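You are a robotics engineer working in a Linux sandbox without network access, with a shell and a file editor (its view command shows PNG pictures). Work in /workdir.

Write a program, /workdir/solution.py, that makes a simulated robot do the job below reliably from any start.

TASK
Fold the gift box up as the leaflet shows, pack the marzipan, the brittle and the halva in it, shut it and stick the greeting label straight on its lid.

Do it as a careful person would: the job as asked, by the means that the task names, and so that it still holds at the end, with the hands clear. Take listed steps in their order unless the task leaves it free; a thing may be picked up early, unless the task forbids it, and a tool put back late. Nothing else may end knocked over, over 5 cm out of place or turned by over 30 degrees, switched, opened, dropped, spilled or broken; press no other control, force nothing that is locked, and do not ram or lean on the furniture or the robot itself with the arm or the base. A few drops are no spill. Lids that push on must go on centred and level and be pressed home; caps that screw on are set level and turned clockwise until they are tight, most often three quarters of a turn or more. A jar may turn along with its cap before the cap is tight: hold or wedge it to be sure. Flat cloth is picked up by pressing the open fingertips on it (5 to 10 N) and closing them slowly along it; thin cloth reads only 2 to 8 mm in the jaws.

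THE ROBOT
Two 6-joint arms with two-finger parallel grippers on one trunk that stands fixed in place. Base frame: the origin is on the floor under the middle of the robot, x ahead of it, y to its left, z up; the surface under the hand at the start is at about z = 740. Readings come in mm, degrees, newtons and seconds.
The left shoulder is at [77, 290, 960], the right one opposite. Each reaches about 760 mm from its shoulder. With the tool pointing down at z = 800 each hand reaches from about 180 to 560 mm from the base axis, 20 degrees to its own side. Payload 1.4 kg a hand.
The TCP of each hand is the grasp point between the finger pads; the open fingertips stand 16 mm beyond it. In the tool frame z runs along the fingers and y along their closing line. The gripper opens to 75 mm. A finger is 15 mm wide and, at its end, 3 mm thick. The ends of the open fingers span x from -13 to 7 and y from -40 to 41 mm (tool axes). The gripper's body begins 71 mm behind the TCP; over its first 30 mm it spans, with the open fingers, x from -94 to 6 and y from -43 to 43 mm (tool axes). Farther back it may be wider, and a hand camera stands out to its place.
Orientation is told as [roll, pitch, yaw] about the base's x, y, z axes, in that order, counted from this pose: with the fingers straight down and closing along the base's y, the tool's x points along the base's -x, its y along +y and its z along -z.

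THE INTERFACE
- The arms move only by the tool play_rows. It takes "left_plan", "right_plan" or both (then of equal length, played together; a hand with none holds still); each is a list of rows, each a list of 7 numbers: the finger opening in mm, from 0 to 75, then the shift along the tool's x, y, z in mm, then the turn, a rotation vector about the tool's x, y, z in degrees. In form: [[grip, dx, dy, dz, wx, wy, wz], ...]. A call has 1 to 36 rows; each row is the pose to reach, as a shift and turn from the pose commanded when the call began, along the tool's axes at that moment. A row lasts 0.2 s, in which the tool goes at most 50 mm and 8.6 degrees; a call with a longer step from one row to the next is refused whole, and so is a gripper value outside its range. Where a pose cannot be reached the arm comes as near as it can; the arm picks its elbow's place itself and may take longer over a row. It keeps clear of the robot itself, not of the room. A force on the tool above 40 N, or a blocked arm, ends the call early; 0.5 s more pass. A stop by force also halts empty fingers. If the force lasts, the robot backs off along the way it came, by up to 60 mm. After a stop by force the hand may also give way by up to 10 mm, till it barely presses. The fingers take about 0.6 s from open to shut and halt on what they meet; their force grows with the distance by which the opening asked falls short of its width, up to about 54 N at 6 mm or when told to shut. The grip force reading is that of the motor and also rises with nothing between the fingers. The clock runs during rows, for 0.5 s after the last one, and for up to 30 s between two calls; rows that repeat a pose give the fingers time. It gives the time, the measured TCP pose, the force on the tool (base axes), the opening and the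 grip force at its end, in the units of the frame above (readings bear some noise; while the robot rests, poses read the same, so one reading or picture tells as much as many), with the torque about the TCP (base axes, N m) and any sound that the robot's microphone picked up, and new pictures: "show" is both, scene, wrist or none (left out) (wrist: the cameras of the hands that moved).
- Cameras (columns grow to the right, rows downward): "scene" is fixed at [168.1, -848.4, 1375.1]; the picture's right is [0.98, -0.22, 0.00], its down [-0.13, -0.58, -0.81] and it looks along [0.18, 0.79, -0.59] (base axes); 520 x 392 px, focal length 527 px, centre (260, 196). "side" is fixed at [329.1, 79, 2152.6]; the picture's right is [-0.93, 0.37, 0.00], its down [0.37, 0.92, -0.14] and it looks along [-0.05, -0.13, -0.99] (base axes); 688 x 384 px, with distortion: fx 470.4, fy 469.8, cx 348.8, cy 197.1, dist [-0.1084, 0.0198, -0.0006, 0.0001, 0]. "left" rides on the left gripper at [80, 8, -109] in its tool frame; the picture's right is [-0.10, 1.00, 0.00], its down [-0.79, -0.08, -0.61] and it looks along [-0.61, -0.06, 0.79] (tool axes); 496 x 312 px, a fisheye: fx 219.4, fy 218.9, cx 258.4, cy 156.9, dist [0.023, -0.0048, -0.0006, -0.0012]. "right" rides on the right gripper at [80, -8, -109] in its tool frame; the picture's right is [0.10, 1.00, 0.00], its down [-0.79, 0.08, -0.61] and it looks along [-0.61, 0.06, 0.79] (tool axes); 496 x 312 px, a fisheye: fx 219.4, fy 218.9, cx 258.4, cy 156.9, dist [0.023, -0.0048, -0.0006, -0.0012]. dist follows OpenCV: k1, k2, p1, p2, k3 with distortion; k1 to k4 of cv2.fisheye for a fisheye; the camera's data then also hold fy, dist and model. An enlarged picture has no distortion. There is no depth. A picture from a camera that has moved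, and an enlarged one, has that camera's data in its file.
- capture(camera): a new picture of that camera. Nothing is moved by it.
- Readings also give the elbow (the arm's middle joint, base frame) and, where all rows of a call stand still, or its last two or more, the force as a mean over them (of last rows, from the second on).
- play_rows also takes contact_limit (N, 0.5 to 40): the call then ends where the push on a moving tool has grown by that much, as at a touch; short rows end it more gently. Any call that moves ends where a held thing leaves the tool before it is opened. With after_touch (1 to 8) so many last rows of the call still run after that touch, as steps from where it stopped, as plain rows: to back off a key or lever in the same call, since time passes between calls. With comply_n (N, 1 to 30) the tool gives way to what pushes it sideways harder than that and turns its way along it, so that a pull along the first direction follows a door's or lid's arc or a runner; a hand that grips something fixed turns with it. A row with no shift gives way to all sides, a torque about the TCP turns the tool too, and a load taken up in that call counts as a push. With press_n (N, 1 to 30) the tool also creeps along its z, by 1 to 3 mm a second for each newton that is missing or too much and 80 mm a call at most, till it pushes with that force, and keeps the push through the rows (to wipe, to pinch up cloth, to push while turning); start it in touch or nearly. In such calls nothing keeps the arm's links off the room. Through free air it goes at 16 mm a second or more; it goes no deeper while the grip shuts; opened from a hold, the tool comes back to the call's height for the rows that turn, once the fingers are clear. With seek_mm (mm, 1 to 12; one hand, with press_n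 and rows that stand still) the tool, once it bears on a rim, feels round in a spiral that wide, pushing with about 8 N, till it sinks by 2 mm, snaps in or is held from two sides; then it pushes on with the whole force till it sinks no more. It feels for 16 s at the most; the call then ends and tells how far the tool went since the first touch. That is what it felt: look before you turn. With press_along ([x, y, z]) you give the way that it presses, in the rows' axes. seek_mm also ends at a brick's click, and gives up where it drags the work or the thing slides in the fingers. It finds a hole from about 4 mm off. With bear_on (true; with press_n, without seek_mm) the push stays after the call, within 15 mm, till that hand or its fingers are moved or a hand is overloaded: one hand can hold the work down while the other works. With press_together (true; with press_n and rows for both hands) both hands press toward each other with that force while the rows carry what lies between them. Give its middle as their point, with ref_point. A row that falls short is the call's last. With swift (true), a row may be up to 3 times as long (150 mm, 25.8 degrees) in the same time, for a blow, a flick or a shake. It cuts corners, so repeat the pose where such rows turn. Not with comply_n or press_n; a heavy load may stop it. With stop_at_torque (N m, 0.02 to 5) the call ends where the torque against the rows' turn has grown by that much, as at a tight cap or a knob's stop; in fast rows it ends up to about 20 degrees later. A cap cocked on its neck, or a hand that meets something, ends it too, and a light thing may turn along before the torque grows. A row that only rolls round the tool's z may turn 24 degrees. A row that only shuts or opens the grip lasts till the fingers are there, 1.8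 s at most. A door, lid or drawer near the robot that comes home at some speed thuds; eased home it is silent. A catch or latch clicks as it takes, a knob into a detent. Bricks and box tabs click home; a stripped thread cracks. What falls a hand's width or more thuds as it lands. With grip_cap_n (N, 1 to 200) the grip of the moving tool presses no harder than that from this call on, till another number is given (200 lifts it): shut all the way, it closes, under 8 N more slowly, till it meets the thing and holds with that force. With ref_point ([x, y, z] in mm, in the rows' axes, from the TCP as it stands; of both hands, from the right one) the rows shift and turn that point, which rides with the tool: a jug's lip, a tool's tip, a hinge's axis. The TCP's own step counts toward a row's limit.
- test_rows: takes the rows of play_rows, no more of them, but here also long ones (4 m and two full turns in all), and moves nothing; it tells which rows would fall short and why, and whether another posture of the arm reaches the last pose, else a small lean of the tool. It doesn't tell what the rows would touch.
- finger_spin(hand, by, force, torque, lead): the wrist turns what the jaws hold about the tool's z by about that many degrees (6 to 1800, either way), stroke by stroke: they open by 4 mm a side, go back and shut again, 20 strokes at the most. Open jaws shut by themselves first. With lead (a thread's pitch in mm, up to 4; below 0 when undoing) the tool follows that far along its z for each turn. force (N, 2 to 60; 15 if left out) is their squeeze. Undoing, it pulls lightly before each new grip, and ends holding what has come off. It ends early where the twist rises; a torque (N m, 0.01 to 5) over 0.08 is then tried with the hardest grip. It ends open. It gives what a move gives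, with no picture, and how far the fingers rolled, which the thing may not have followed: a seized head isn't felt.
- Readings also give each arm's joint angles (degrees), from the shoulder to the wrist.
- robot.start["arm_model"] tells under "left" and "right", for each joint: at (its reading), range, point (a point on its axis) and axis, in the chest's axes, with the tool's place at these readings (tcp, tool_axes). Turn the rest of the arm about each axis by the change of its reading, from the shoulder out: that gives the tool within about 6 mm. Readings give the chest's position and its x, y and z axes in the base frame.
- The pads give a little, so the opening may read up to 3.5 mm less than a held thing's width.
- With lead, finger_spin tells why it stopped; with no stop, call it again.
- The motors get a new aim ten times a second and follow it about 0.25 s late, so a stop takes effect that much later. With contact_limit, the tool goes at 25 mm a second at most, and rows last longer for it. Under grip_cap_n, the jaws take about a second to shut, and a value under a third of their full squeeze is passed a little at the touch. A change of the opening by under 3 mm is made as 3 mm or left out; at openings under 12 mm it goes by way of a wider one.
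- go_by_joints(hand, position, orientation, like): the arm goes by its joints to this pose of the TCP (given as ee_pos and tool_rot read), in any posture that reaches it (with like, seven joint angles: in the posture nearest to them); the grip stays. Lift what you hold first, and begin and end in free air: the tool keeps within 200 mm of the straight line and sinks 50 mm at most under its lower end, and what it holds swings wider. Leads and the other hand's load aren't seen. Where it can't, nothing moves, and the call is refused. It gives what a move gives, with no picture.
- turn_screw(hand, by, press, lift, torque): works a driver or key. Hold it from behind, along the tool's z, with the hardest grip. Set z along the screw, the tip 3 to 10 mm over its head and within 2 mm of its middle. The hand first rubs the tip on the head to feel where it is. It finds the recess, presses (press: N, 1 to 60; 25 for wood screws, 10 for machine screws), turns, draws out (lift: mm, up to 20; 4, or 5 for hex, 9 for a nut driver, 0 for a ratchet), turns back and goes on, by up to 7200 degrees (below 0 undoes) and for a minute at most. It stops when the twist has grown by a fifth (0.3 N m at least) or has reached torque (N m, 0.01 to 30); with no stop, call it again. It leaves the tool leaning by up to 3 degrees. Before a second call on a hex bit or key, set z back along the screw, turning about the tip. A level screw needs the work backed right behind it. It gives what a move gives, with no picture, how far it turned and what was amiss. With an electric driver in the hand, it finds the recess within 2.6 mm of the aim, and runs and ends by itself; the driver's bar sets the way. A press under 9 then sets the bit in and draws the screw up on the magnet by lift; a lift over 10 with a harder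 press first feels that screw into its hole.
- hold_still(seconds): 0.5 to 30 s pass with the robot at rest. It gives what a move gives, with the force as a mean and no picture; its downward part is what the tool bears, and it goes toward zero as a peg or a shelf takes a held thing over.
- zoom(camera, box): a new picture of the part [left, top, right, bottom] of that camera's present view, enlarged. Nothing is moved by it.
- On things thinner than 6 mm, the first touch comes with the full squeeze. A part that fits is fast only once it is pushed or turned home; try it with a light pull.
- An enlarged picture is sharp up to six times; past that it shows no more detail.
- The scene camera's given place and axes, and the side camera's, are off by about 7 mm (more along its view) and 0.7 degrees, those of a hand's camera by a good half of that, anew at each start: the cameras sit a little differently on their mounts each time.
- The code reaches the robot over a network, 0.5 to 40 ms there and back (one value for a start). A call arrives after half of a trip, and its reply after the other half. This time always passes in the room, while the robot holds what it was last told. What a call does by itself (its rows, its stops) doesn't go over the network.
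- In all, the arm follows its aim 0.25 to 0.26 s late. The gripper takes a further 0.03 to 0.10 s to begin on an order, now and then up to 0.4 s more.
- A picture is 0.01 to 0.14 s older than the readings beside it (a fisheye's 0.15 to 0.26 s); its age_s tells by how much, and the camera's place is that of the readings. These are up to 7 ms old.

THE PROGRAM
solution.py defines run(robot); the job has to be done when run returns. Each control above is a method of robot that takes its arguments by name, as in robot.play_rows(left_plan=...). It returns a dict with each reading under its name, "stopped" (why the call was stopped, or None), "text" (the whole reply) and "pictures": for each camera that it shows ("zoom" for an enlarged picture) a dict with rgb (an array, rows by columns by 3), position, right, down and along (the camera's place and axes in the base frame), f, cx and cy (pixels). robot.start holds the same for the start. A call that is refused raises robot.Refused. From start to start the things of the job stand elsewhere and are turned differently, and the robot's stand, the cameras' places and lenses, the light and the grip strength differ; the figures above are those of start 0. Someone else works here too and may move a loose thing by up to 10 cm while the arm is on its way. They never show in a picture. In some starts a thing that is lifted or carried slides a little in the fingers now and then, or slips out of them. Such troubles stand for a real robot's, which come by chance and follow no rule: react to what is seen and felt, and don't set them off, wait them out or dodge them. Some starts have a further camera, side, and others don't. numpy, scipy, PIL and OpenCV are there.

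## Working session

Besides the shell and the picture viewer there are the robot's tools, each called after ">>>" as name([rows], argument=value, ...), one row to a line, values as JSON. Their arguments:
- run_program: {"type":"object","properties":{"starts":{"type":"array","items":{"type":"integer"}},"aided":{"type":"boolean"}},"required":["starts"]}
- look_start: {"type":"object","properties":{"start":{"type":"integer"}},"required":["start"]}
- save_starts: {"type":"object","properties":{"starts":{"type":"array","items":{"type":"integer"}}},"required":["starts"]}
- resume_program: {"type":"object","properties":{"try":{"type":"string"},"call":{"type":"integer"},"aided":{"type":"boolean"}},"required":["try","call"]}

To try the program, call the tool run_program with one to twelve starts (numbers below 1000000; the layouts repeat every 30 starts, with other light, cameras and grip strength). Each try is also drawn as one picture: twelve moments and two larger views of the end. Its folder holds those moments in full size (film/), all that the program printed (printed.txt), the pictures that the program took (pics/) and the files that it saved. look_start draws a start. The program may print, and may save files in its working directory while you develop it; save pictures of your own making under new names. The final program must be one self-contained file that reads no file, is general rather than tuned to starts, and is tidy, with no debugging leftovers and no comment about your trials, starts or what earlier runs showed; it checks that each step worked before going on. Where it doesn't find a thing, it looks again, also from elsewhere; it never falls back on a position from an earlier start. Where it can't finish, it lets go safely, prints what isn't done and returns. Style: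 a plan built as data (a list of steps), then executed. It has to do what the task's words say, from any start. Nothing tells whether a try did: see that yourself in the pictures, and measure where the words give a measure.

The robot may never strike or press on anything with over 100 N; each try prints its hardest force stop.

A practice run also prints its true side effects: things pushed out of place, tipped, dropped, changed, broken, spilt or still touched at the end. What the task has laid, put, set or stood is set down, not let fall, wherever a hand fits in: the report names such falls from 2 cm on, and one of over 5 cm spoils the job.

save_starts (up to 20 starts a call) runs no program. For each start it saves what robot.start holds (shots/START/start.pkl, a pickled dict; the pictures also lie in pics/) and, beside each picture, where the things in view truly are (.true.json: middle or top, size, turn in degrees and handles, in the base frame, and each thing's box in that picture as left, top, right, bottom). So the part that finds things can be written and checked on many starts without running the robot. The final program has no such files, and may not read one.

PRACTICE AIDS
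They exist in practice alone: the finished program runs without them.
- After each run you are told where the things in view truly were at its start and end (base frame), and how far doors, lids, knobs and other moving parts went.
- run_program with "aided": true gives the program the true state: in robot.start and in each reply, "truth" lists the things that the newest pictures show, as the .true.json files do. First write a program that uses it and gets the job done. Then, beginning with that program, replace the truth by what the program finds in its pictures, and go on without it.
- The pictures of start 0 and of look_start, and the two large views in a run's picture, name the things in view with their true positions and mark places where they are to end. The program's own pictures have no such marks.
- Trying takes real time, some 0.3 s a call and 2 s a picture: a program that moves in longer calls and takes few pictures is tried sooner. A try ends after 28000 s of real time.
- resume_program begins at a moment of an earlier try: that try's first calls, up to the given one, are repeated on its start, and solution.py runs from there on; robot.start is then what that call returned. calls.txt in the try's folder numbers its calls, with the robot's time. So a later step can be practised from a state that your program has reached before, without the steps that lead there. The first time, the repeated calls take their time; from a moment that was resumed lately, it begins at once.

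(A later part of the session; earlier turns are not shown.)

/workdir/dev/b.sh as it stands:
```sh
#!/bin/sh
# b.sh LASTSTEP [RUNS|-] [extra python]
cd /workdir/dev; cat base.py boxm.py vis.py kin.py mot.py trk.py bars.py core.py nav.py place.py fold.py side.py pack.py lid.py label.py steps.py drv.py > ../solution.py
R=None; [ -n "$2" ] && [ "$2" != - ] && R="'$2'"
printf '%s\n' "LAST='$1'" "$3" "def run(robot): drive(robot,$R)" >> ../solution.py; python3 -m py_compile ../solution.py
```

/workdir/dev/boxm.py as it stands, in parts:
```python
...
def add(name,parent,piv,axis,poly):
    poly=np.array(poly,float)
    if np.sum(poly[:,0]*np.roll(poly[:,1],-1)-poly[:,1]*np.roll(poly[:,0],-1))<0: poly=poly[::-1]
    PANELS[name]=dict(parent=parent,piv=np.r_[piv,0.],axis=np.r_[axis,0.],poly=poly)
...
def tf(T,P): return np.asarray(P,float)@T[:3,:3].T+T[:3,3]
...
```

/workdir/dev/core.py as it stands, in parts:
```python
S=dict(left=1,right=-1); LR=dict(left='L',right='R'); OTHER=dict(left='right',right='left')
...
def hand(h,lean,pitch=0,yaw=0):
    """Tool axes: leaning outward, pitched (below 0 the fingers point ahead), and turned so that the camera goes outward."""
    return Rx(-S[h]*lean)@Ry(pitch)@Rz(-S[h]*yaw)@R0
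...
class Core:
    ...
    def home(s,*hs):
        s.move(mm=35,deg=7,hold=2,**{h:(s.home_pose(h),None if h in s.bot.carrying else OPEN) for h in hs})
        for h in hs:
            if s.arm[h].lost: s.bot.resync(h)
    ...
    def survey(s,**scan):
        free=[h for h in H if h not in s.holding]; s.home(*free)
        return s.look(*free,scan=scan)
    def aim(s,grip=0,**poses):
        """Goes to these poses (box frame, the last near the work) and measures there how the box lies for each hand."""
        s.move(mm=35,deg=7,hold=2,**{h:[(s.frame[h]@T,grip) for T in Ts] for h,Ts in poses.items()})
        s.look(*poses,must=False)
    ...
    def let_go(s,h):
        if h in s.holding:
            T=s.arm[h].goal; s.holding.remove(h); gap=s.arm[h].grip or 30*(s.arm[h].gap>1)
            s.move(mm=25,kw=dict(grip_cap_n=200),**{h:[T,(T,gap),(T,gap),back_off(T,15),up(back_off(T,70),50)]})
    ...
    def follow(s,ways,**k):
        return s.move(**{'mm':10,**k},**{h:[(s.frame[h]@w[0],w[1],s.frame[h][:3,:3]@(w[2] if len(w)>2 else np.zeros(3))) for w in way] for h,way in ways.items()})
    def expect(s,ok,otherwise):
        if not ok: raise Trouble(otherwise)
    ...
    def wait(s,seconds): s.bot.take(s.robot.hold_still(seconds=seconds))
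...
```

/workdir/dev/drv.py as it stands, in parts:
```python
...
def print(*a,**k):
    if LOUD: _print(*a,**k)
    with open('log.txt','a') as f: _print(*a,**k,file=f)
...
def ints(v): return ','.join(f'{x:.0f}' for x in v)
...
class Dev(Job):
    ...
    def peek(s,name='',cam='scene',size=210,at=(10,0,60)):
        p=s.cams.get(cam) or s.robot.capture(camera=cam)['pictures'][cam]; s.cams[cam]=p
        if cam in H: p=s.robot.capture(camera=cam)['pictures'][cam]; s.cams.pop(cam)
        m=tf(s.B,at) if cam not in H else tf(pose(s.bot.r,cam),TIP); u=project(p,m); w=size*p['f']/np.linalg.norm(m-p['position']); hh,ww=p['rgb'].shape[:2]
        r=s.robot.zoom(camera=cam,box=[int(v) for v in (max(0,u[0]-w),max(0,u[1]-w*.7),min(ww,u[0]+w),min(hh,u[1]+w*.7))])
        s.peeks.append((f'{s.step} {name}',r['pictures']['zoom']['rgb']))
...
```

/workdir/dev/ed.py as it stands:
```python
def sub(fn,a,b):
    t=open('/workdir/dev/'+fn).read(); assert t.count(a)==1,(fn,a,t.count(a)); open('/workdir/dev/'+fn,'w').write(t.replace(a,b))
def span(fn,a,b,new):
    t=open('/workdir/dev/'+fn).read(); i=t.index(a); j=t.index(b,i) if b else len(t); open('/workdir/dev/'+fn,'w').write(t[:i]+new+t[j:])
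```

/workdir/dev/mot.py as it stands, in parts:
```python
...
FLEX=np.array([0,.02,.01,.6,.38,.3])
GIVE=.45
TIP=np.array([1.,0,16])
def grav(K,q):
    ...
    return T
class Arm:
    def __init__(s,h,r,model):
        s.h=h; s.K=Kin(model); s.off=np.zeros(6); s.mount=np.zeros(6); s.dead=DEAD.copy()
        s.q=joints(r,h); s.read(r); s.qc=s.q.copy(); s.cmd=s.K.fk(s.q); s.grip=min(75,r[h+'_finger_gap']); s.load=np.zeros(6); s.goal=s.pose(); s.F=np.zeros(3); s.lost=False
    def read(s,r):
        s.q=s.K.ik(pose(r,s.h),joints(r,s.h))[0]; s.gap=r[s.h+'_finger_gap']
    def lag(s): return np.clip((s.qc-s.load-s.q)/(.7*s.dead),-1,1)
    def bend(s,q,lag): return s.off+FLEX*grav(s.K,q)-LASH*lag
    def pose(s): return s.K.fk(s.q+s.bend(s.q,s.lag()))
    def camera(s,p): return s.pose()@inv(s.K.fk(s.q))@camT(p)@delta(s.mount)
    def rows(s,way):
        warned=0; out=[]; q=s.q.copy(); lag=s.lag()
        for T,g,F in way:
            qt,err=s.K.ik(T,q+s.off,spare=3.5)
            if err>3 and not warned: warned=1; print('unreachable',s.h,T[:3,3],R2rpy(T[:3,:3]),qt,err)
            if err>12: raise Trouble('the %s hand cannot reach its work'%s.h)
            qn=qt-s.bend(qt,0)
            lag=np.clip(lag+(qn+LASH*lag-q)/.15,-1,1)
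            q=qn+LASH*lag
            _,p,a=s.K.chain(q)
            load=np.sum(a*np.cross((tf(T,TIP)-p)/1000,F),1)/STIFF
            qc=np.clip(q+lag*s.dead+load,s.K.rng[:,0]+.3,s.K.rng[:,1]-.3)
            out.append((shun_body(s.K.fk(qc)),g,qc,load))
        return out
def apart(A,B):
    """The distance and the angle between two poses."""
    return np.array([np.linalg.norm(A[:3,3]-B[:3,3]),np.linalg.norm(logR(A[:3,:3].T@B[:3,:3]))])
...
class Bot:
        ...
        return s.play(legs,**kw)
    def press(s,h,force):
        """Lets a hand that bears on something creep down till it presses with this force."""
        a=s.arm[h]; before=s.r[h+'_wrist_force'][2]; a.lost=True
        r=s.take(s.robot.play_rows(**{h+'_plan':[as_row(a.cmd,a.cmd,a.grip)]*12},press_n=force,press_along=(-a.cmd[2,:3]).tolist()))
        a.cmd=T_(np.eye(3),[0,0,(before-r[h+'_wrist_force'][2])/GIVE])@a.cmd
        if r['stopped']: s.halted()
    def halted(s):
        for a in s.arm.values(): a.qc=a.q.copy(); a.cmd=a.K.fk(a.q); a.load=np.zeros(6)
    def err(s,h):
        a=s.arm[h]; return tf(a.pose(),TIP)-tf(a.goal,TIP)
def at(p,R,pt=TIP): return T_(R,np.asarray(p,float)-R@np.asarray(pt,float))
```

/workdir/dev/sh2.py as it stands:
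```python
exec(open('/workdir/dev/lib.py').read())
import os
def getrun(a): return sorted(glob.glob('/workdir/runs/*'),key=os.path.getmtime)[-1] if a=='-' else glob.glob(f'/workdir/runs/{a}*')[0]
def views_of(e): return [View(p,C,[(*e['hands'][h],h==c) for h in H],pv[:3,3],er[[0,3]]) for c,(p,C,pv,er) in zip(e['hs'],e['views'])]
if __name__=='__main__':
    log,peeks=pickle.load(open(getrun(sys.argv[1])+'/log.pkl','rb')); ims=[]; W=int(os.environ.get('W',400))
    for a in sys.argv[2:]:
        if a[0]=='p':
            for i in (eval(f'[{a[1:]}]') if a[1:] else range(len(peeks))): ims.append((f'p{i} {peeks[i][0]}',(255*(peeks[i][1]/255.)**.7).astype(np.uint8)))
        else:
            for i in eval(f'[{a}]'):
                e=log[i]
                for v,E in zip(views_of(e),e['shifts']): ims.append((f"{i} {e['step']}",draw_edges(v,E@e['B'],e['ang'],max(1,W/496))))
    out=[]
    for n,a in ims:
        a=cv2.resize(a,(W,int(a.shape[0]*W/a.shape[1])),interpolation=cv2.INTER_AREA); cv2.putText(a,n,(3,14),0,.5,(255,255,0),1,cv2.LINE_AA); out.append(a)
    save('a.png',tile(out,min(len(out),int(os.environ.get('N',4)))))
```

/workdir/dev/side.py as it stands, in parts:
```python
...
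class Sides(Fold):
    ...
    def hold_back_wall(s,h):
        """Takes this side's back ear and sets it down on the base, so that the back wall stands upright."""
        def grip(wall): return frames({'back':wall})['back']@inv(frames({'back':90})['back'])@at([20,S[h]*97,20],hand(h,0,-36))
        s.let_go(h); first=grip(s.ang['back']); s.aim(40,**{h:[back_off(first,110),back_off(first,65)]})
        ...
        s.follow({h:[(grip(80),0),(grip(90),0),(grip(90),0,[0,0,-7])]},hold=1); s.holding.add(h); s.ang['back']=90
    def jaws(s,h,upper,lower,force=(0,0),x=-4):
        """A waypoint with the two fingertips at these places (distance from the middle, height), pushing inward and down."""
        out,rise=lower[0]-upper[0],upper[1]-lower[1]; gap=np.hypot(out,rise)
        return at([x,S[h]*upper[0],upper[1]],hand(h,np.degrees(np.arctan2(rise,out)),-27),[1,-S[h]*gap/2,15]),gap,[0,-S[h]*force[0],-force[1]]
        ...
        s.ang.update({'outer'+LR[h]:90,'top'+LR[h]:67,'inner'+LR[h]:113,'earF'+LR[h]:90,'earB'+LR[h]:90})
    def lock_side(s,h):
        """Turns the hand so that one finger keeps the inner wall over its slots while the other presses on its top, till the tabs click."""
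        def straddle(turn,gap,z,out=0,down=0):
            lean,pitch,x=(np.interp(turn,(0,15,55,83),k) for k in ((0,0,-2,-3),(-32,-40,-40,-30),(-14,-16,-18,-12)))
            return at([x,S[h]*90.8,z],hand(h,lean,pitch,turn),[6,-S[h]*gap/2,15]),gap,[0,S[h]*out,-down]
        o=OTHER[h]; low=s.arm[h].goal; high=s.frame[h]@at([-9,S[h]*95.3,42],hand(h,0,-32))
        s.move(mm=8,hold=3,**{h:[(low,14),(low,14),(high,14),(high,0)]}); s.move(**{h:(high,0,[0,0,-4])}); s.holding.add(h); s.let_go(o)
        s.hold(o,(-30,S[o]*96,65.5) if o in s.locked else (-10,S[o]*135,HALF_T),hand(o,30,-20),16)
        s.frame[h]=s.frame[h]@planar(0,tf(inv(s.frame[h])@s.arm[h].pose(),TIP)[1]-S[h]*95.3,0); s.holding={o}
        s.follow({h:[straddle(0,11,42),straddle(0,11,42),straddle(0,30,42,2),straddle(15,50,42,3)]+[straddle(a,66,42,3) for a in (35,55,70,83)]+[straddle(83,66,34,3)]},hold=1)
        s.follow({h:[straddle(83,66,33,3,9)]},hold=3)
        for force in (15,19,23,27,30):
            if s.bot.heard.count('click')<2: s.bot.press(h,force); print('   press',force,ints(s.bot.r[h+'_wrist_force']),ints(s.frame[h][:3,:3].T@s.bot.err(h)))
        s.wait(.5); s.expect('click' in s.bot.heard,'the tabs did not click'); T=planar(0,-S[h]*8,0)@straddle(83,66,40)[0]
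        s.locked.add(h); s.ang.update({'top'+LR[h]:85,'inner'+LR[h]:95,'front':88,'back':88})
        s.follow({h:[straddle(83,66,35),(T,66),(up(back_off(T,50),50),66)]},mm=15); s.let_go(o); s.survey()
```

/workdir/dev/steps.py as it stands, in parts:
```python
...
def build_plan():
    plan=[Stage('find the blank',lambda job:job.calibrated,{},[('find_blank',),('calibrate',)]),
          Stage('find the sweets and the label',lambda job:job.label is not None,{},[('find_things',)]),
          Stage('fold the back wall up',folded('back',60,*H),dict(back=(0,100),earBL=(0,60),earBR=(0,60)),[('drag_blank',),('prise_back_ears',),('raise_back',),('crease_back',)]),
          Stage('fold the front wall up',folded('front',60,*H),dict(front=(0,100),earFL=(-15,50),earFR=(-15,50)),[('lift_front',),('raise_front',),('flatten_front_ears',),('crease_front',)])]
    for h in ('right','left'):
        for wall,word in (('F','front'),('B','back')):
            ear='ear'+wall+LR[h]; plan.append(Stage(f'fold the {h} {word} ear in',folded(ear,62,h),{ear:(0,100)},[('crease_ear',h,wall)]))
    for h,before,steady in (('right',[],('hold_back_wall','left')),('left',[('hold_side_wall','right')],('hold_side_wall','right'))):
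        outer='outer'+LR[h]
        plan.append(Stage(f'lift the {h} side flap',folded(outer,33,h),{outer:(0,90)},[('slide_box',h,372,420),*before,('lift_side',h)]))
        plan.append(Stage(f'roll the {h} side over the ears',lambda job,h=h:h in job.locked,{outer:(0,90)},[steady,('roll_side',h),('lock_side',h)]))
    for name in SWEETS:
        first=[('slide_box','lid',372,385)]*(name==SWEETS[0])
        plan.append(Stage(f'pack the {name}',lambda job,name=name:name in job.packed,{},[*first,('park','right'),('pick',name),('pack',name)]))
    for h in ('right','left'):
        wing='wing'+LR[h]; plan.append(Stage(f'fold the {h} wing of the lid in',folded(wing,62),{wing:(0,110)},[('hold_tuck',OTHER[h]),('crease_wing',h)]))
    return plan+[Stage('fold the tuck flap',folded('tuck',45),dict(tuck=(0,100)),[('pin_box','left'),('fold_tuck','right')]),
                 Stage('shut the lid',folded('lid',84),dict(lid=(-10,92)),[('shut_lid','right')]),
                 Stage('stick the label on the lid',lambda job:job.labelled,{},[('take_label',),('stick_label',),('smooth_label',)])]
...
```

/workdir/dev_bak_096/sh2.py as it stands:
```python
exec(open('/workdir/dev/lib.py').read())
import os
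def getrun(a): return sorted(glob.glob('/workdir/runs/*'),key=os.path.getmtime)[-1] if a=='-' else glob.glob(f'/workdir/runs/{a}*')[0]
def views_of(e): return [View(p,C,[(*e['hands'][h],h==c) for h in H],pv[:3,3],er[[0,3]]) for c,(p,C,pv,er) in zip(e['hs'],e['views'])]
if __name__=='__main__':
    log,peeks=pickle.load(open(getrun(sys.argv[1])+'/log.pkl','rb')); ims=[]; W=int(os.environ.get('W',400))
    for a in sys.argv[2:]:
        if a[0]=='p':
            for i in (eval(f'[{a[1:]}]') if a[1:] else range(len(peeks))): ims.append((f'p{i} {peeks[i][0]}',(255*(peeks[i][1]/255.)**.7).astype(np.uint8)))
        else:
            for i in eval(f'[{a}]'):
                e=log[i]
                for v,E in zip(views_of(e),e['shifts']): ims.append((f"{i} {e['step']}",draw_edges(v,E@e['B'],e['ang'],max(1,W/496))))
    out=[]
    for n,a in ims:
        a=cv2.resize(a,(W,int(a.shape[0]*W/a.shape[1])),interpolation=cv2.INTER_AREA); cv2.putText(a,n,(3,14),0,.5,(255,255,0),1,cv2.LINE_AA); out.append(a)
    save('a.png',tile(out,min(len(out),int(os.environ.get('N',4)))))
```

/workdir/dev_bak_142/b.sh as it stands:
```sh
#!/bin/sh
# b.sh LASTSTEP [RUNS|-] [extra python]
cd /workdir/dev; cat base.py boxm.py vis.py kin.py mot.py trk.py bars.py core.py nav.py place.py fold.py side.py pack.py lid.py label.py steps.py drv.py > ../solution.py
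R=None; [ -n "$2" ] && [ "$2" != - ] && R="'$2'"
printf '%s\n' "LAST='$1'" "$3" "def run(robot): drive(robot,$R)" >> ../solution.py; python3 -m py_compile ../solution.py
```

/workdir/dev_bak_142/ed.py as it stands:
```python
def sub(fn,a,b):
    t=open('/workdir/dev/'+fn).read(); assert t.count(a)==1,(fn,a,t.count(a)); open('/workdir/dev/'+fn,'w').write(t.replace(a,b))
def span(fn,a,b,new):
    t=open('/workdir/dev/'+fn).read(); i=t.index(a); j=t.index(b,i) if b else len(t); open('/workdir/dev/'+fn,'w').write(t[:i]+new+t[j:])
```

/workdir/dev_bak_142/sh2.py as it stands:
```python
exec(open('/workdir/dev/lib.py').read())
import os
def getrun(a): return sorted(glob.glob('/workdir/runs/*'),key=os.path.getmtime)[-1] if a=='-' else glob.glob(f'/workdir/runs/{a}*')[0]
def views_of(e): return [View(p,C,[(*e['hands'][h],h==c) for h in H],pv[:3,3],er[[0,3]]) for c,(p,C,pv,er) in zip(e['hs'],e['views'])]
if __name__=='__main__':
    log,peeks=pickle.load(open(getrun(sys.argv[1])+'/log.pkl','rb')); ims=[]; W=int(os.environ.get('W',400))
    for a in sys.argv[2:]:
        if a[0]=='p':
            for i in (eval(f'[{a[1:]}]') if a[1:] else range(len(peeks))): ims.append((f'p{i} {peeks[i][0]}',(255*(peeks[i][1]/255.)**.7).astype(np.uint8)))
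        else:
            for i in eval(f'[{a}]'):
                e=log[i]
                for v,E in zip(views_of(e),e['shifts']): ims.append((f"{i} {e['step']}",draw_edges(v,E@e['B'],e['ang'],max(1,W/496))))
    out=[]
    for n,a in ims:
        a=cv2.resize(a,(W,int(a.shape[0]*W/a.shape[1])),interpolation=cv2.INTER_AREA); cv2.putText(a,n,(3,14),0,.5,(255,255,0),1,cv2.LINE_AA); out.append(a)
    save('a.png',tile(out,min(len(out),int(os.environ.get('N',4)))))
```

View /workdir/v/a.png

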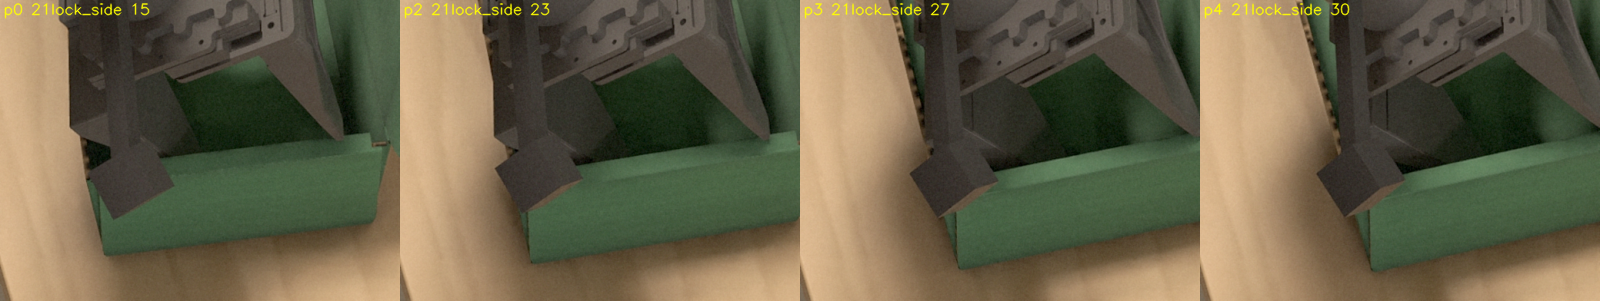

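```bash
cd /workdir; grep -n -A8 "^def hand_parts" dev/*.py | cut -c1-260; cp dev/side.py dev/side_straddle.bak; cat > /tmp/e.py <<'E'
exec(open('/workdir/dev/ed.py').read())
span('side.py',"    def lock_side",None,'''    def lock_side(s,h):
        """Tilts the hand along the rolled wall, the fingers guiding it over its slots, and presses on its top with the palm till the tabs click."""
        def astride(x,z,pitch,gap=11,down=0): return at([x,S[h]*95,z],hand(h,0,pitch)),gap,[0,0,-down]
        s.follow({h:[astride(-4,13,-27,12),astride(5,18,-36,12),astride(25,18,-45,12),astride(34,16,-45,12)]},hold=1)
        s.follow({h:[astride(34,12,-45,9),astride(34,4,-45,9)]},mm=4,hold=2)
        for force in (6,10,15,20,25):
            if s.bot.heard.count('click')<2: s.follow({h:[astride(34,4,-45,9,force)]},hold=3); s.peek(str(force),size=130,at=(-20,-95,45))
        s.wait(.5); s.expect('click' in s.bot.heard,'the tabs did not click')
        s.locked.add(h); s.ang.update({'top'+LR[h]:85,'inner'+LR[h]:95,'front':88,'back':88})
        s.follow({h:[astride(34,10,-45,9),astride(30,14,-45,30),astride(10,50,-36,30),astride(-10,110,-27,30)]},mm=15); s.let_go(OTHER[h]); s.survey()
''')
E
python3 /tmp/e.py; dev/b.sh lock_side 143 'PEEK=0; MAXT=0; WATCH=("outerR","topR","innerR"); trace_moves(("scene","left"))'
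```

```text
dev/trk.py:35:def hand_parts(gap):
dev/trk.py-36-    plate=np.array([(6,0,16),(-5,0,16),(6,3.5,16),(6,8,-12),(-35,0,-15),(6,24,-50),(-55,0,-30),(6,0,-66)])
dev/trk.py-37-    root=np.array([(6,0,-30),(-55,0,-30),(-94,0,-43),(-94,0,-66),(6,24,-66),(6,24,-50),(-94,8,-66)])
dev/trk.py-38-    fingers=[(part+[0,gap/2,0])*[1,s,1] for part in (plate,root) for s in (1,-1)]
dev/trk.py-39-    return fingers+[corners((-94,-43,-90),(6,43,-66)),corners((-76,-32,-260),(-12,32,-90)),corners((76,-20,-135),(104,20,-107))]
dev/trk.py-40-def hand_mask(p,C,hands):
dev/trk.py-41-    mask=np.zeros(p['rgb'].shape[:2],np.uint8)
dev/trk.py-42-    for T,gap,own in hands:
dev/trk.py-43-        for part in hand_parts(gap)[:5 if own else 7]:
```

>>> resume_program(try="143_start4", call=226, aided=true)

```text
start 4: the program ran to its end; ended at 521 s after 18 calls; force stops 0; side effects: none; picture: runs/149_start4/film.png
truly, at the start (base frame, mm): gift box middle [397.0, -82.0, 741.0], turned -120.0 degrees; marzipan middle [347.0, 191.0, 757.0], turned -75.0 degrees; gift box inside top [401.0, -84.0, 743.0], turned -120.0 degrees; brittle middle [425.0, 217.0, 756.0], turned -71.0 degrees; halva middle [503.0, 244.0, 757.0], turned -67.0 degrees; greeting label middle [511.0, -388.0, 815.0], turned -97.0 degrees; sweets board middle [425.0, 217.0, 744.0], turned -71.0 degrees; gift box left front ear middle [380.0, 70.0, 741.0], turned to -0.0 degrees (shut 90.0, open 0.0); gift box left inner wall middle [498.0, 90.0, 741.0], turned to 0.0 degrees (shut 90.0, open 0.0); gift box left wall top middle [480.0, 60.0, 741.0], turned to 0.0 degrees (shut 90.0, open 0.0); gift box left outer wall middle [463.0, 30.0, 741.0], turned to 0.0 degrees (shut 90.0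, open 0.0); gift box front wall middle [317.0, -35.0, 741.0], turned to 0.0 degrees (shut 90.0, open 0.0); gift box right inner wall middle [297.0, -254.0, 741.0], turned to 0.0 degrees (shut 90.0, open 0.0); gift box left back ear middle [538.0, -23.0, 741.0], turned to 0.0 degrees (shut 90.0, open 0.0); gift box right wall top middle [314.0, -224.0, 741.0], turned to 0.0 degrees (shut 90.0, open 0.0); label feeder middle [551.0, -392.0, 777.0], turned -97.0 degrees
truly, at the end (base frame, mm): gift box middle [404.0, -152.0, 741.0], turned -92.0 degrees; marzipan middle [347.0, 191.0, 757.0], turned -75.0 degrees; gift box inside top [408.0, -152.0, 743.0], turned -92.0 degrees; brittle middle [425.0, 217.0, 756.0], turned -71.0 degrees; halva middle [503.0, 244.0, 757.0], turned -67.0 degrees; greeting label middle [510.0, -388.0, 815.0], turned -97.0 degrees; gift box left lid wing middle [470.0, -44.0, 865.0], turned to -1.5 degrees (shut 90.0, open 0.0); gift box right lid wing middle [461.0, -265.0, 865.0], turned to -0.9 degrees (shut 90.0, open 0.0); gift box right wall top middle [400.0, -247.0, 805.0], turned to 82.4 degrees (shut 90.0, open 0.0); gift box left front ear middle [373.0, -55.0, 773.0], turned to 87.5 degrees (shut 90.0, open 0.0); gift box right outer wall middle [400.0, -251.0, 773.0], turned to 89.6 degrees (shut 90.0, open 0.0); gift box tuck flap middle [465.0, -154.0, 952.0], turned to -0.0 degrees (shut 90.0, open 0.0); gift box right inner wall middle [401.0, -243.0, 774.0], turned to 96.9 degrees (shut 90.0, open 0.0); gift box left back ear middle [442.0, -55.0, 771.0], turned to 82.1 degrees (shut 90.0, open 0.0); gift box left wall top middle [411.0, 13.0, 742.0], turned to 0.6 degrees (shut 90.0, open 0.0); gift box left inner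 wall middle [412.0, 47.0, 743.0], turned to 0.3 degrees (shut 90.0, open 0.0)
truly, parts that move: gift box left front ear turns from 90 (shut) to 0 (open) degrees: -0 at the start, -0 to 87.6 on the way, 87.5 at the end; gift box left inner wall turns from 90 (shut) to 0 (open) degrees: 0 at the start, 0 to 0.3 on the way, 0.3 at the end; gift box left wall top turns from 90 (shut) to 0 (open) degrees: 0 at the start, 0 to 0.6 on the way, 0.6 at the end; gift box left outer wall turns from 90 (shut) to 0 (open) degrees: 0 at the start, 0 to 0.4 on the way, 0.4 at the end; gift box front wall turns from 90 (shut) to 0 (open) degrees: 0 at the start, 0 to 88 on the way, 88 at the end; gift box right inner wall turns from 90 (shut) to 0 (open) degrees: 0 at the start, 0 to 111.8 on the way, 96.9 at the end; gift box left back ear turns from 90 (shut) to 0 (open) degrees: 0 at the start, 0 to 89.9 on the way, 82.1 at the end; gift box right wall top turns from 90 (shut) to 0 (open) degrees: 0 at the start, 0 to 82.4 on the way, 82.4 at the end
END 21lock_side 244 []
```

```bash
cd /workdir; cat runs/149_start4/log.txt | cut -c1-170 | sed -E 's/ -?[0-9]+,-?[0-9]+,74,-?[0-9]+,0//'; W=500 N=3 python3 dev/sh2.py 149 p0,1
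```

```text
   mv 229 398,-149,-3 r:21,-95,11 e-13,2,-5 F1,-1,5 F-10,-0,11  innerR=109 outerR=90 topR=69
   HEARD 230 click, click
   mv 232 400,-148,-2 r:26,-94,10 e-8,2,6 F1,-0,6 F-16,-3,32  innerR=100 outerR=90 topR=81
   mv 236 404,-150,0 r:-5,-91,111 e6,3,1 F1,0,7 F-2,1,-3  innerR=97 outerR=90 topR=82
   mv 239 404,-152,-2 l:-17,93,127 e4,-5,1 F1,0,-3 F-1,1,-4  innerR=97 outerR=90 topR=82
   mv 242 404,-152,-2 l:-26,159,182 e-1,-0,-1 r:-25,-165,180 e-3,-1,-3 F-7,6,-3 F-5,2,-3  innerR=97 outerR=90 topR=82
21 lock_side right @ 244 404,-152,-2,0 FRONT=90 BACK=90 EARBR=90 earBL=82 earFL=88 earFR=90 innerR=97 outerR=90 topR=82Traceback (most recent call last):
  File "/workdir/dev/sh2.py", line 9, in <module>
    for i in (eval(f'[{a[1:]}]') if a[1:] else range(len(peeks))): ims.append((f'p{i} {peeks[i][0]}',(255*(peeks[i][1]/255.)**.7).astype(np.uint8)))
                                                                                       ~~~~~^^^
IndexError: list index out of range
```

View /workdir/v/a.png

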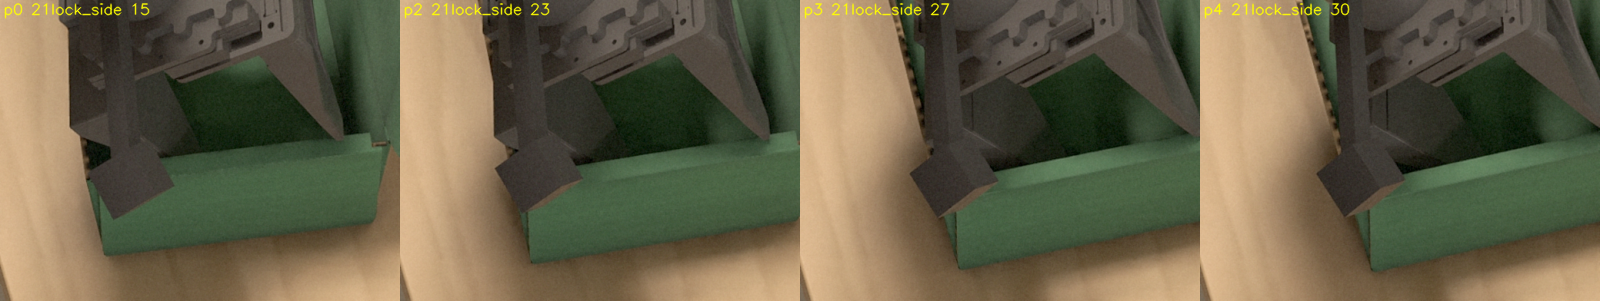

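```bash
cd /workdir; cat > /tmp/e.py <<'E'
exec(open('/workdir/dev/ed.py').read())
span('side.py',"    def lock_side",None,'''    def lock_side(s,h):
        """Tilts the hand along the rolled wall, the fingers guiding it over its slots, and presses on its top with the palm till the tabs click."""
        def astride(x,z,pitch=-45,gap=13): return at([x,S[h]*95,z],hand(h,0,pitch)),gap
        s.follow({h:[astride(-4,13,-27),astride(-2,22,-32),astride(10,27,-40),astride(25,27),astride(25,19),astride(25,16,gap=9)]},hold=2)
        for z in range(12,-4,-2):
            if 'click' in s.bot.heard or s.bot.r[h+'_wrist_force'][2]>33: break
            s.follow({h:[astride(25,z,gap=9)]},hold=2); print('   press',z,ints(s.bot.r[h+'_wrist_force']),ints(s.bot.err(h)))
        s.wait(.5); s.expect('click' in s.bot.heard,'the tabs did not click')
        s.locked.add(h); s.ang.update({'top'+LR[h]:85,'inner'+LR[h]:95,'front':88,'back':88})
        s.follow({h:[astride(25,18,gap=9),astride(25,22,gap=30),astride(22,28,gap=30),astride(5,55,-36,30),astride(-10,110,-27,30)]},mm=15); s.let_go(OTHER[h]); s.survey()
''')
span('mot.py',"    def press(s,h,force)","    def halted","")
sub('mot.py',"GIVE=.45\n","")
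E
python3 /tmp/e.py; grep -n "bot.press" dev/*.py | cut -c1-80; dev/b.sh lock_side 143 'PEEK=0; MAXT=0; WATCH=("outerR","topR","innerR"); trace_moves(("scene","left"))'
```

```text
(no output)
```

>>> resume_program(try="143_start3", call=230, aided=true)

```text
start 3: the program ran to its end; ended at 539 s after 31 calls; force stops 1, the hardest at 40 N; side effects: eid box left back ear is still touched; eid box right side is still touched; eid box right inner is still touched; eid box left front ear is still touched; picture: runs/150_start3/film.png
truly, at the start (base frame, mm): gift box middle [235.0, -115.0, 741.0], turned -93.0 degrees; marzipan middle [410.0, 258.0, 757.0], turned 89.0 degrees; gift box inside top [239.0, -115.0, 743.0], turned -93.0 degrees; brittle middle [328.0, 255.0, 756.0], turned 93.0 degrees; halva middle [246.0, 251.0, 757.0], turned 97.0 degrees; greeting label middle [377.0, -392.0, 815.0], turned -105.0 degrees; gift box back wall middle [328.0, -120.0, 741.0], turned to -0.0 degrees (shut 90.0, open 0.0); gift box left inner wall middle [246.0, 84.0, 741.0], turned to 0.0 degrees (shut 90.0, open 0.0); gift box left wall top middle [244.0, 50.0, 741.0], turned to 0.0 degrees (shut 90.0, open 0.0); gift box right back ear middle [320.0, -242.0, 741.0], turned to 0.0 degrees (shut 90.0, open 0.0); gift box left back ear middle [333.0, 2.0, 741.0], turned to 0.0 degrees (shut 90.0, open 0.0); gift box lid middle [419.0, -125.0, 741.0], turned to -0.0 degrees (shut 90.0, open 0.0); gift box left outer wall middle [242.0, 15.0, 741.0], turned to 0.0 degrees (shut 90.0, open 0.0); gift box right outer wall middle [228.0, -245.0, 741.0], turned to 0.0 degrees (shut 90.0, open 0.0); gift box right lid wing middle [414.0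, -235.0, 741.0], turned to 0.0 degrees (shut 90.0, open 0.0); sweets board middle [328.0, 255.0, 744.0], turned 93.0 degrees
truly, at the end (base frame, mm): gift box middle [408.0, -66.0, 741.0], turned -60.0 degrees; marzipan middle [410.0, 258.0, 757.0], turned 89.0 degrees; gift box inside top [411.0, -64.0, 743.0], turned -60.0 degrees; brittle middle [328.0, 255.0, 756.0], turned 93.0 degrees; halva middle [246.0, 251.0, 757.0], turned 97.0 degrees; greeting label middle [377.0, -392.0, 815.0], turned -105.0 degrees; gift box right outer wall middle [457.0, -151.0, 773.0], turned to 90.4 degrees (shut 90.0, open 0.0); gift box right inner wall middle [454.0, -146.0, 777.0], turned to 118.9 degrees (shut 90.0, open 0.0); gift box left back ear middle [387.0, 37.0, 772.0], turned to 81.3 degrees (shut 90.0, open 0.0); gift box right front ear middle [422.0, -168.0, 775.0], turned to 90.0 degrees (shut 90.0, open 0.0); gift box right wall top middle [455.0, -148.0, 806.0], turned to 60.7 degrees (shut 90.0, open 0.0); gift box left outer wall middle [342.0, 46.0, 742.0], turned to 0.5 degrees (shut 90.0, open 0.0); gift box left front ear middle [321.0, 4.0, 775.0], turned to 70.9 degrees (shut 90.0, open 0.0); gift box left wall top middle [325.0, 76.0, 742.0], turned to 0.5 degrees (shut 90.0, open 0.0); gift box left inner wall middle [307.0, 106.0, 743.0], turned to 0.1 degrees (shut 90.0, open 0.0); gift box left lid wing middle [405.0, 60.0, 865.0], turned to 0.0 degrees (shut 90.0, open 0.0)
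truly, parts that move: gift box back wall turns from 90 (shut) to 0 (open) degrees: -0 at the start, -0 to 138.4 on the way, 89.6 at the end; gift box left inner wall turns from 90 (shut) to 0 (open) degrees: 0 at the start, 0 to 0.2 on the way, 0.1 at the end; gift box left wall top turns from 90 (shut) to 0 (open) degrees: 0 at the start, 0 to 1 on the way, 0.5 at the end; gift box right back ear turns from 90 (shut) to 0 (open) degrees: 0 at the start, 0 to 147.6 on the way, 90 at the end; gift box left back ear turns from 90 (shut) to 0 (open) degrees: 0 at the start, -4 to 148.1 on the way, 81.3 at the end; gift box lid turns from 90 (shut) to 0 (open) degrees: -0 at the start, -0.1 to 0.2 on the way, -0.1 at the end; gift box left outer wall turns from 90 (shut) to 0 (open) degrees: 0 at the start, 0 to 4.9 on the way, 0.5 at the end; gift box right outer wall turns from 90 (shut) to 0 (open) degrees: 0 at the start, -0.1 to 90.5 on the way, 90.4 at the end
END 23recover 261 ['22lock_side@258']
```

```bash
cd /workdir; cat runs/150_start3/log.txt | cut -c1-170 | sed -E 's/ -?[0-9]+,-?[0-9]+,74,-?[0-9]+,0//'
```

```text
   mv 233 401,-72,28 r:18,-92,18 e-8,0,2 F2,-1,4 F-5,-3,14  innerR=122 outerR=90 topR=57
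   mv 236 403,-71,29 r:22,-92,17 e-4,2,5 F2,-2,4 F-11,-5,15  innerR=120 outerR=90 topR=59
   press 12 -11,-5,15 -4,2,5
   mv 239 403,-70,29 r:22,-91,17 e-4,2,7 F2,-2,3 F-12,-5,16  innerR=120 outerR=90 topR=60
   press 10 -12,-5,16 -4,2,7
   mv 242 403,-70,29 r:23,-91,17 e-3,3,9 F2,-1,3 F-11,-6,17  innerR=120 outerR=90 topR=60
   press 8 -11,-6,17 -3,3,9
   mv 245 404,-69,29 r:24,-91,16 e-2,4,10 F1,-0,4 F-12,-5,18  innerR=119 outerR=90 topR=60
   press 6 -12,-5,18 -2,4,10
   mv 248 405,-69,30 r:26,-90,16 e-0,5,12 F2,-0,3 F-12,-7,19  innerR=119 outerR=90 topR=60
   press 4 -12,-7,19 -0,5,12
   mv 251 406,-68,30 r:28,-90,15 e1,6,14 F2,1,3 F-14,-6,20  innerR=119 outerR=90 topR=60
   press 2 -14,-6,20 1,6,14
   mv 254 407,-67,30 r:31,-89,15 e4,8,15 F3,1,3 F-12,-7,19  innerR=119 outerR=90 topR=60
   press 0 -12,-7,19 4,8,15
   mv 257 408,-66,30 r:32,-89,14 e5,8,16 F3,-0,3 F-13,-7,19  innerR=119 outerR=90 topR=61
   press -2 -13,-7,19 5,8,16
roll the right side over the ears: the tabs did not click
```

```bash
cd /workdir; cat > /tmp/e.py <<'E'
exec(open('/workdir/dev/ed.py').read())
span('side.py',"    def lock_side",None,'''    def lock_side(s,h):
        """Tilts the hand along the rolled wall, the fingers guiding it over its slots, and presses on its top with the palm till the tabs click."""
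        def astride(x,z,pitch=-43,gap=14,down=0): return at([x,S[h]*95,z],hand(h,0,pitch)),gap,[0,0,-down]
        s.follow({h:[astride(-4,13,-27),astride(-2,24,-30),astride(10,30,-38),astride(22,30),astride(22,22),astride(22,12,gap=10.5)]},hold=2); s.arm[h].bearing=PALM
        for force in (6,12,17,21,25,28):
            if 'click' in s.bot.heard: break
            s.follow({h:[astride(22,11,gap=10.5,down=force)]},hold=2); print('   press',force,ints(s.bot.r[h+'_wrist_force']),ints(s.bot.err(h)),apart(s.arm[h].cmd,s.arm[h].pose()))
        s.wait(.5); s.follow({h:[astride(22,11,gap=10.5),astride(22,24,gap=14)]}); s.arm[h].bearing=TIP; s.expect('click' in s.bot.heard,'the tabs did not click')
        s.locked.add(h); s.ang.update({'top'+LR[h]:85,'inner'+LR[h]:95,'front':88,'back':88})
        s.follow({h:[astride(22,28,gap=30),astride(5,55,-36,30),astride(-10,110,-27,30)]},mm=15); s.let_go(OTHER[h]); s.survey()
''')
sub('mot.py',"TIP=np.array([1.,0,16])","TIP=np.array([1.,0,16]); PALM=np.array([6.,0,-66])")
sub('mot.py',"class Arm:\n","class Arm:\n    bearing=TIP\n")
sub('mot.py',"(tf(T,TIP)-p)/1000,F)","(tf(T,s.bearing)-p)/1000,F)")
E
python3 /tmp/e.py; dev/b.sh lock_side 143 'PEEK=0; MAXT=0; WATCH=("outerR","topR","innerR","front","back"); trace_moves(("scene","left"))'
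```

```text
(no output)
```

>>> resume_program(try="143_start3", call=230, aided=true)

```text
start 3: the program ran to its end; ended at 542 s after 28 calls; force stops 0; side effects: eid box left back ear is still touched; eid box right side is still touched; eid box right inner is still touched; eid box left front ear is still touched; picture: runs/151_start3/film.png
truly, at the start (base frame, mm): gift box middle [235.0, -115.0, 741.0], turned -93.0 degrees; marzipan middle [410.0, 258.0, 757.0], turned 89.0 degrees; gift box inside top [239.0, -115.0, 743.0], turned -93.0 degrees; brittle middle [328.0, 255.0, 756.0], turned 93.0 degrees; halva middle [246.0, 251.0, 757.0], turned 97.0 degrees; greeting label middle [377.0, -392.0, 815.0], turned -105.0 degrees; gift box back wall middle [328.0, -120.0, 741.0], turned to -0.0 degrees (shut 90.0, open 0.0); gift box left inner wall middle [246.0, 84.0, 741.0], turned to 0.0 degrees (shut 90.0, open 0.0); gift box left wall top middle [244.0, 50.0, 741.0], turned to 0.0 degrees (shut 90.0, open 0.0); gift box right back ear middle [320.0, -242.0, 741.0], turned to 0.0 degrees (shut 90.0, open 0.0); gift box left back ear middle [333.0, 2.0, 741.0], turned to 0.0 degrees (shut 90.0, open 0.0); gift box lid middle [419.0, -125.0, 741.0], turned to -0.0 degrees (shut 90.0, open 0.0); gift box left outer wall middle [242.0, 15.0, 741.0], turned to 0.0 degrees (shut 90.0, open 0.0); gift box right outer wall middle [228.0, -245.0, 741.0], turned to 0.0 degrees (shut 90.0, open 0.0); gift box right lid wing middle [414.0, -235.0, 741.0], turned to 0.0 degrees (shut 90.0, open 0.0); sweets board middle [328.0, 255.0, 744.0], turned 93.0 degrees
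truly, at the end (base frame, mm): gift box middle [403.0, -72.0, 742.0], turned -60.0 degrees; marzipan middle [410.0, 258.0, 757.0], turned 89.0 degrees; gift box inside top [406.0, -70.0, 743.0], turned -60.0 degrees; brittle middle [328.0, 255.0, 756.0], turned 93.0 degrees; halva middle [246.0, 251.0, 757.0], turned 97.0 degrees; greeting label middle [377.0, -392.0, 815.0], turned -105.0 degrees; gift box right inner wall middle [447.0, -150.0, 778.0], turned to 120.4 degrees (shut 90.0, open 0.0); gift box right outer wall middle [451.0, -157.0, 774.0], turned to 90.4 degrees (shut 90.0, open 0.0); gift box right front ear middle [416.0, -173.0, 776.0], turned to 89.9 degrees (shut 90.0, open 0.0); gift box left back ear middle [384.0, 32.0, 772.0], turned to 81.2 degrees (shut 90.0, open 0.0); gift box right wall top middle [449.0, -154.0, 807.0], turned to 56.5 degrees (shut 90.0, open 0.0); gift box left outer wall middle [339.0, 41.0, 742.0], turned to 0.6 degrees (shut 90.0, open 0.0); gift box left front ear middle [317.0, -1.0, 775.0], turned to 71.8 degrees (shut 90.0, open 0.0); gift box left wall top middle [321.0, 72.0, 742.0], turned to 0.5 degrees (shut 90.0, open 0.0); gift box left inner wall middle [304.0, 102.0, 742.0], turned to 0.1 degrees (shut 90.0, open 0.0); gift box left lid wing middle [401.0, 55.0, 865.0], turned to 0.0 degrees (shut 90.0, open 0.0)
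truly, parts that move: gift box back wall turns from 90 (shut) to 0 (open) degrees: -0 at the start, -0 to -0 on the way, -0 at the end; gift box left inner wall turns from 90 (shut) to 0 (open) degrees: 0 at the start, 0 to 0.1 on the way, 0.1 at the end; gift box left wall top turns from 90 (shut) to 0 (open) degrees: 0 at the start, 0 to 0.5 on the way, 0.5 at the end; gift box right back ear turns from 90 (shut) to 0 (open) degrees: 0 at the start, 0 to 0 on the way, 0 at the end; gift box left back ear turns from 90 (shut) to 0 (open) degrees: 0 at the start, 0 to 85.6 on the way, 81.2 at the end; gift box lid turns from 90 (shut) to 0 (open) degrees: -0 at the start, -0 to -0 on the way, -0 at the end; gift box left outer wall turns from 90 (shut) to 0 (open) degrees: 0 at the start, 0 to 0.6 on the way, 0.6 at the end; gift box right outer wall turns from 90 (shut) to 0 (open) degrees: 0 at the start, 0 to 90.5 on the way, 90.4 at the end
END 23recover 258 ['22lock_side@255']
```

```bash
cd /workdir; cat runs/151_start3/log.txt | cut -c1-170 | sed -E 's/ -?[0-9]+,-?[0-9]+,74,-?[0-9]+,0//'
```

```text
   mv 233 401,-72,29 r:19,-91,16 e-4,2,4 F1,-1,4 F-5,-2,12  innerR=122 outerR=90 topR=57
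   mv 236 401,-72,29 r:20,-91,11 e-3,3,-0 F2,-2,5 F-6,-2,12  innerR=120 outerR=90 topR=59
   press 6 -6,-2,12 -3,3,-0 [19.9  3. ]
   mv 239 401,-72,29 r:19,-91,9 e-4,3,-2 F2,-2,5 F-5,-3,18  innerR=119 outerR=90 topR=60
   press 12 -5,-3,18 -4,3,-2 [47.7  7.6]
   mv 242 401,-72,29 r:19,-91,8 e-4,3,-3 F2,-1,4 F-6,-1,23  innerR=119 outerR=90 topR=61
   press 17 -6,-1,23 -4,3,-3 [70.9 11.8]
   mv 245 401,-72,29 r:18,-91,7 e-6,3,-4 F1,-1,5 F-2,-1,19  innerR=118 outerR=90 topR=61
   press 21 -2,-1,19 -6,3,-4 [75.6 13. ]
   mv 248 401,-72,29 r:16,-90,5 e-8,3,-6 F2,-1,4 F0,-0,21  innerR=118 outerR=90 topR=62
   press 25 0,-0,21 -8,3,-6 [91.5 15.9]
   mv 251 401,-72,29 r:14,-90,4 e-10,2,-7 F1,-1,5 F-0,-0,23  innerR=118 outerR=90 topR=62
   press 28 -0,-0,23 -10,2,-7 [104.1  18.3]
   mv 255 403,-72,30 r:21,-92,23 e-1,3,-1 F1,-1,4 F-1,0,-5  innerR=120 outerR=90 topR=56
roll the right side over the ears: the tabs did not click
```

```bash
cd /workdir; cat > /tmp/e.py <<'E'
exec(open('/workdir/dev/ed.py').read())
sub('side.py',"hand(h,0,pitch)),gap,[0,0,-down]","hand(h,0,pitch)),gap,[down/4,0,-down]")
sub('side.py',"astride(22,30),astride(22,22),astride(22,12,gap=10.5)]","astride(24,30),astride(24,30),astride(22,22),astride(22,13,gap=10.5)]")
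sub('side.py',"(6,12,17,21,25,28)","(7,13,18,23,27)")
sub('side.py',"at([20,S[h]*97,20],hand(h,0,-36))","at([28,S[h]*97,33],hand(h,0,-42))")
sub('side.py',"    def jaws(",'''    def right_front(s,h):
        """Nudges the front wall upright, or its ear would stand in the way of the side wall's top."""
        def finger(x,z): return at([x,S[h]*50,z],hand(h,15,-15,90)),0
        s.aim(**{h:[finger(-92,z)[0] for z in (130,80)]}); s.follow({h:[finger(-90,46),finger(-57,46),finger(-57,46),finger(-57,46),finger(-85,48),finger(-90,125)]},mm=12)
        s.ang['front']=85; s.home(h)
    def jaws(''')
sub('steps.py',"(('right',[],('hold_back_wall','left')),('left',[('hold_side_wall','right')],('hold_side_wall','right')))","(('right',[],[('hold_back_wall','left'),('right_front','right')]),('left',[('hold_side_wall','right')],[('hold_side_wall','right')]))")
sub('steps.py',"[steady,('roll_side',h)","[*steady,('roll_side',h)")
E
python3 /tmp/e.py; dev/b.sh lock_side 143 'PEEK=0; MAXT=0; WATCH=("outerR","topR","innerR","front","back"); trace_moves(("scene","left"))'
```

```text
(no output)
```

>>> resume_program(try="143_start3", call=196, aided=true)

```text
start 3: the program ran to its end; ended at 540 s after 85 calls; force stops 0; side effects: none; picture: runs/152_start3/film.png
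truly, at the start (base frame, mm): gift box middle [235.0, -115.0, 741.0], turned -93.0 degrees; marzipan middle [410.0, 258.0, 757.0], turned 89.0 degrees; gift box inside top [239.0, -115.0, 743.0], turned -93.0 degrees; brittle middle [328.0, 255.0, 756.0], turned 93.0 degrees; halva middle [246.0, 251.0, 757.0], turned 97.0 degrees; greeting label middle [377.0, -392.0, 815.0], turned -105.0 degrees; gift box back wall middle [328.0, -120.0, 741.0], turned to -0.0 degrees (shut 90.0, open 0.0); gift box left inner wall middle [246.0, 84.0, 741.0], turned to 0.0 degrees (shut 90.0, open 0.0); gift box left wall top middle [244.0, 50.0, 741.0], turned to 0.0 degrees (shut 90.0, open 0.0); gift box right back ear middle [320.0, -242.0, 741.0], turned to 0.0 degrees (shut 90.0, open 0.0); gift box left back ear middle [333.0, 2.0, 741.0], turned to 0.0 degrees (shut 90.0, open 0.0); gift box lid middle [419.0, -125.0, 741.0], turned to -0.0 degrees (shut 90.0, open 0.0); gift box left outer wall middle [242.0, 15.0, 741.0], turned to 0.0 degrees (shut 90.0, open 0.0); gift box right outer wall middle [228.0, -245.0, 741.0], turned to 0.0 degrees (shut 90.0, open 0.0); gift box right lid wing middle [414.0, -235.0, 741.0], turned to 0.0 degrees (shut 90.0, open 0.0); sweets board middle [328.0, 255.0, 744.0], turned 93.0 degrees
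truly, at the end (base frame, mm): gift box middle [393.0, -70.0, 741.0], turned -68.0 degrees; marzipan middle [410.0, 258.0, 757.0], turned 89.0 degrees; gift box inside top [397.0, -69.0, 743.0], turned -68.0 degrees; brittle middle [328.0, 255.0, 756.0], turned 93.0 degrees; halva middle [246.0, 251.0, 757.0], turned 97.0 degrees; greeting label middle [377.0, -392.0, 815.0], turned -105.0 degrees; gift box left lid wing middle [409.0, 56.0, 865.0], turned to 0.0 degrees (shut 90.0, open 0.0); gift box right lid wing middle [494.0, -148.0, 865.0], turned to 0.0 degrees (shut 90.0, open 0.0); gift box right wall top middle [429.0, -158.0, 805.0], turned to 80.7 degrees (shut 90.0, open 0.0); gift box left front ear middle [322.0, 9.0, 773.0], turned to 78.6 degrees (shut 90.0, open 0.0); gift box right front ear middle [397.0, -172.0, 773.0], turned to 89.5 degrees (shut 90.0, open 0.0); gift box right outer wall middle [431.0, -161.0, 773.0], turned to 89.6 degrees (shut 90.0, open 0.0); gift box tuck flap middle [453.0, -46.0, 952.0], turned to -0.0 degrees (shut 90.0, open 0.0); gift box right inner wall middle [428.0, -155.0, 775.0], turned to 98.6 degrees (shut 90.0, open 0.0); gift box left back ear middle [388.0, 32.0, 772.0], turned to 86.9 degrees (shut 90.0, open 0.0); gift box lid middle [452.0, -46.0, 864.0], turned to 0.4 degrees (shut 90.0, open 0.0)
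truly, parts that move: gift box back wall turns from 90 (shut) to 0 (open) degrees: -0 at the start, -0 to 138.4 on the way, 90.2 at the end; gift box left inner wall turns from 90 (shut) to 0 (open) degrees: 0 at the start, 0 to 0.2 on the way, 0.1 at the end; gift box left wall top turns from 90 (shut) to 0 (open) degrees: 0 at the start, 0 to 1 on the way, 0.5 at the end; gift box right back ear turns from 90 (shut) to 0 (open) degrees: 0 at the start, 0 to 147.6 on the way, 89.5 at the end; gift box left back ear turns from 90 (shut) to 0 (open) degrees: 0 at the start, -4 to 148.1 on the way, 86.9 at the end; gift box lid turns from 90 (shut) to 0 (open) degrees: -0 at the start, -0.1 to 0.4 on the way, 0.4 at the end; gift box left outer wall turns from 90 (shut) to 0 (open) degrees: 0 at the start, 0 to 2.9 on the way, 0.6 at the end; gift box right outer wall turns from 90 (shut) to 0 (open) degrees: 0 at the start, -0.1 to 89.8 on the way, 89.6 at the end
END 22lock_side 281 []
```

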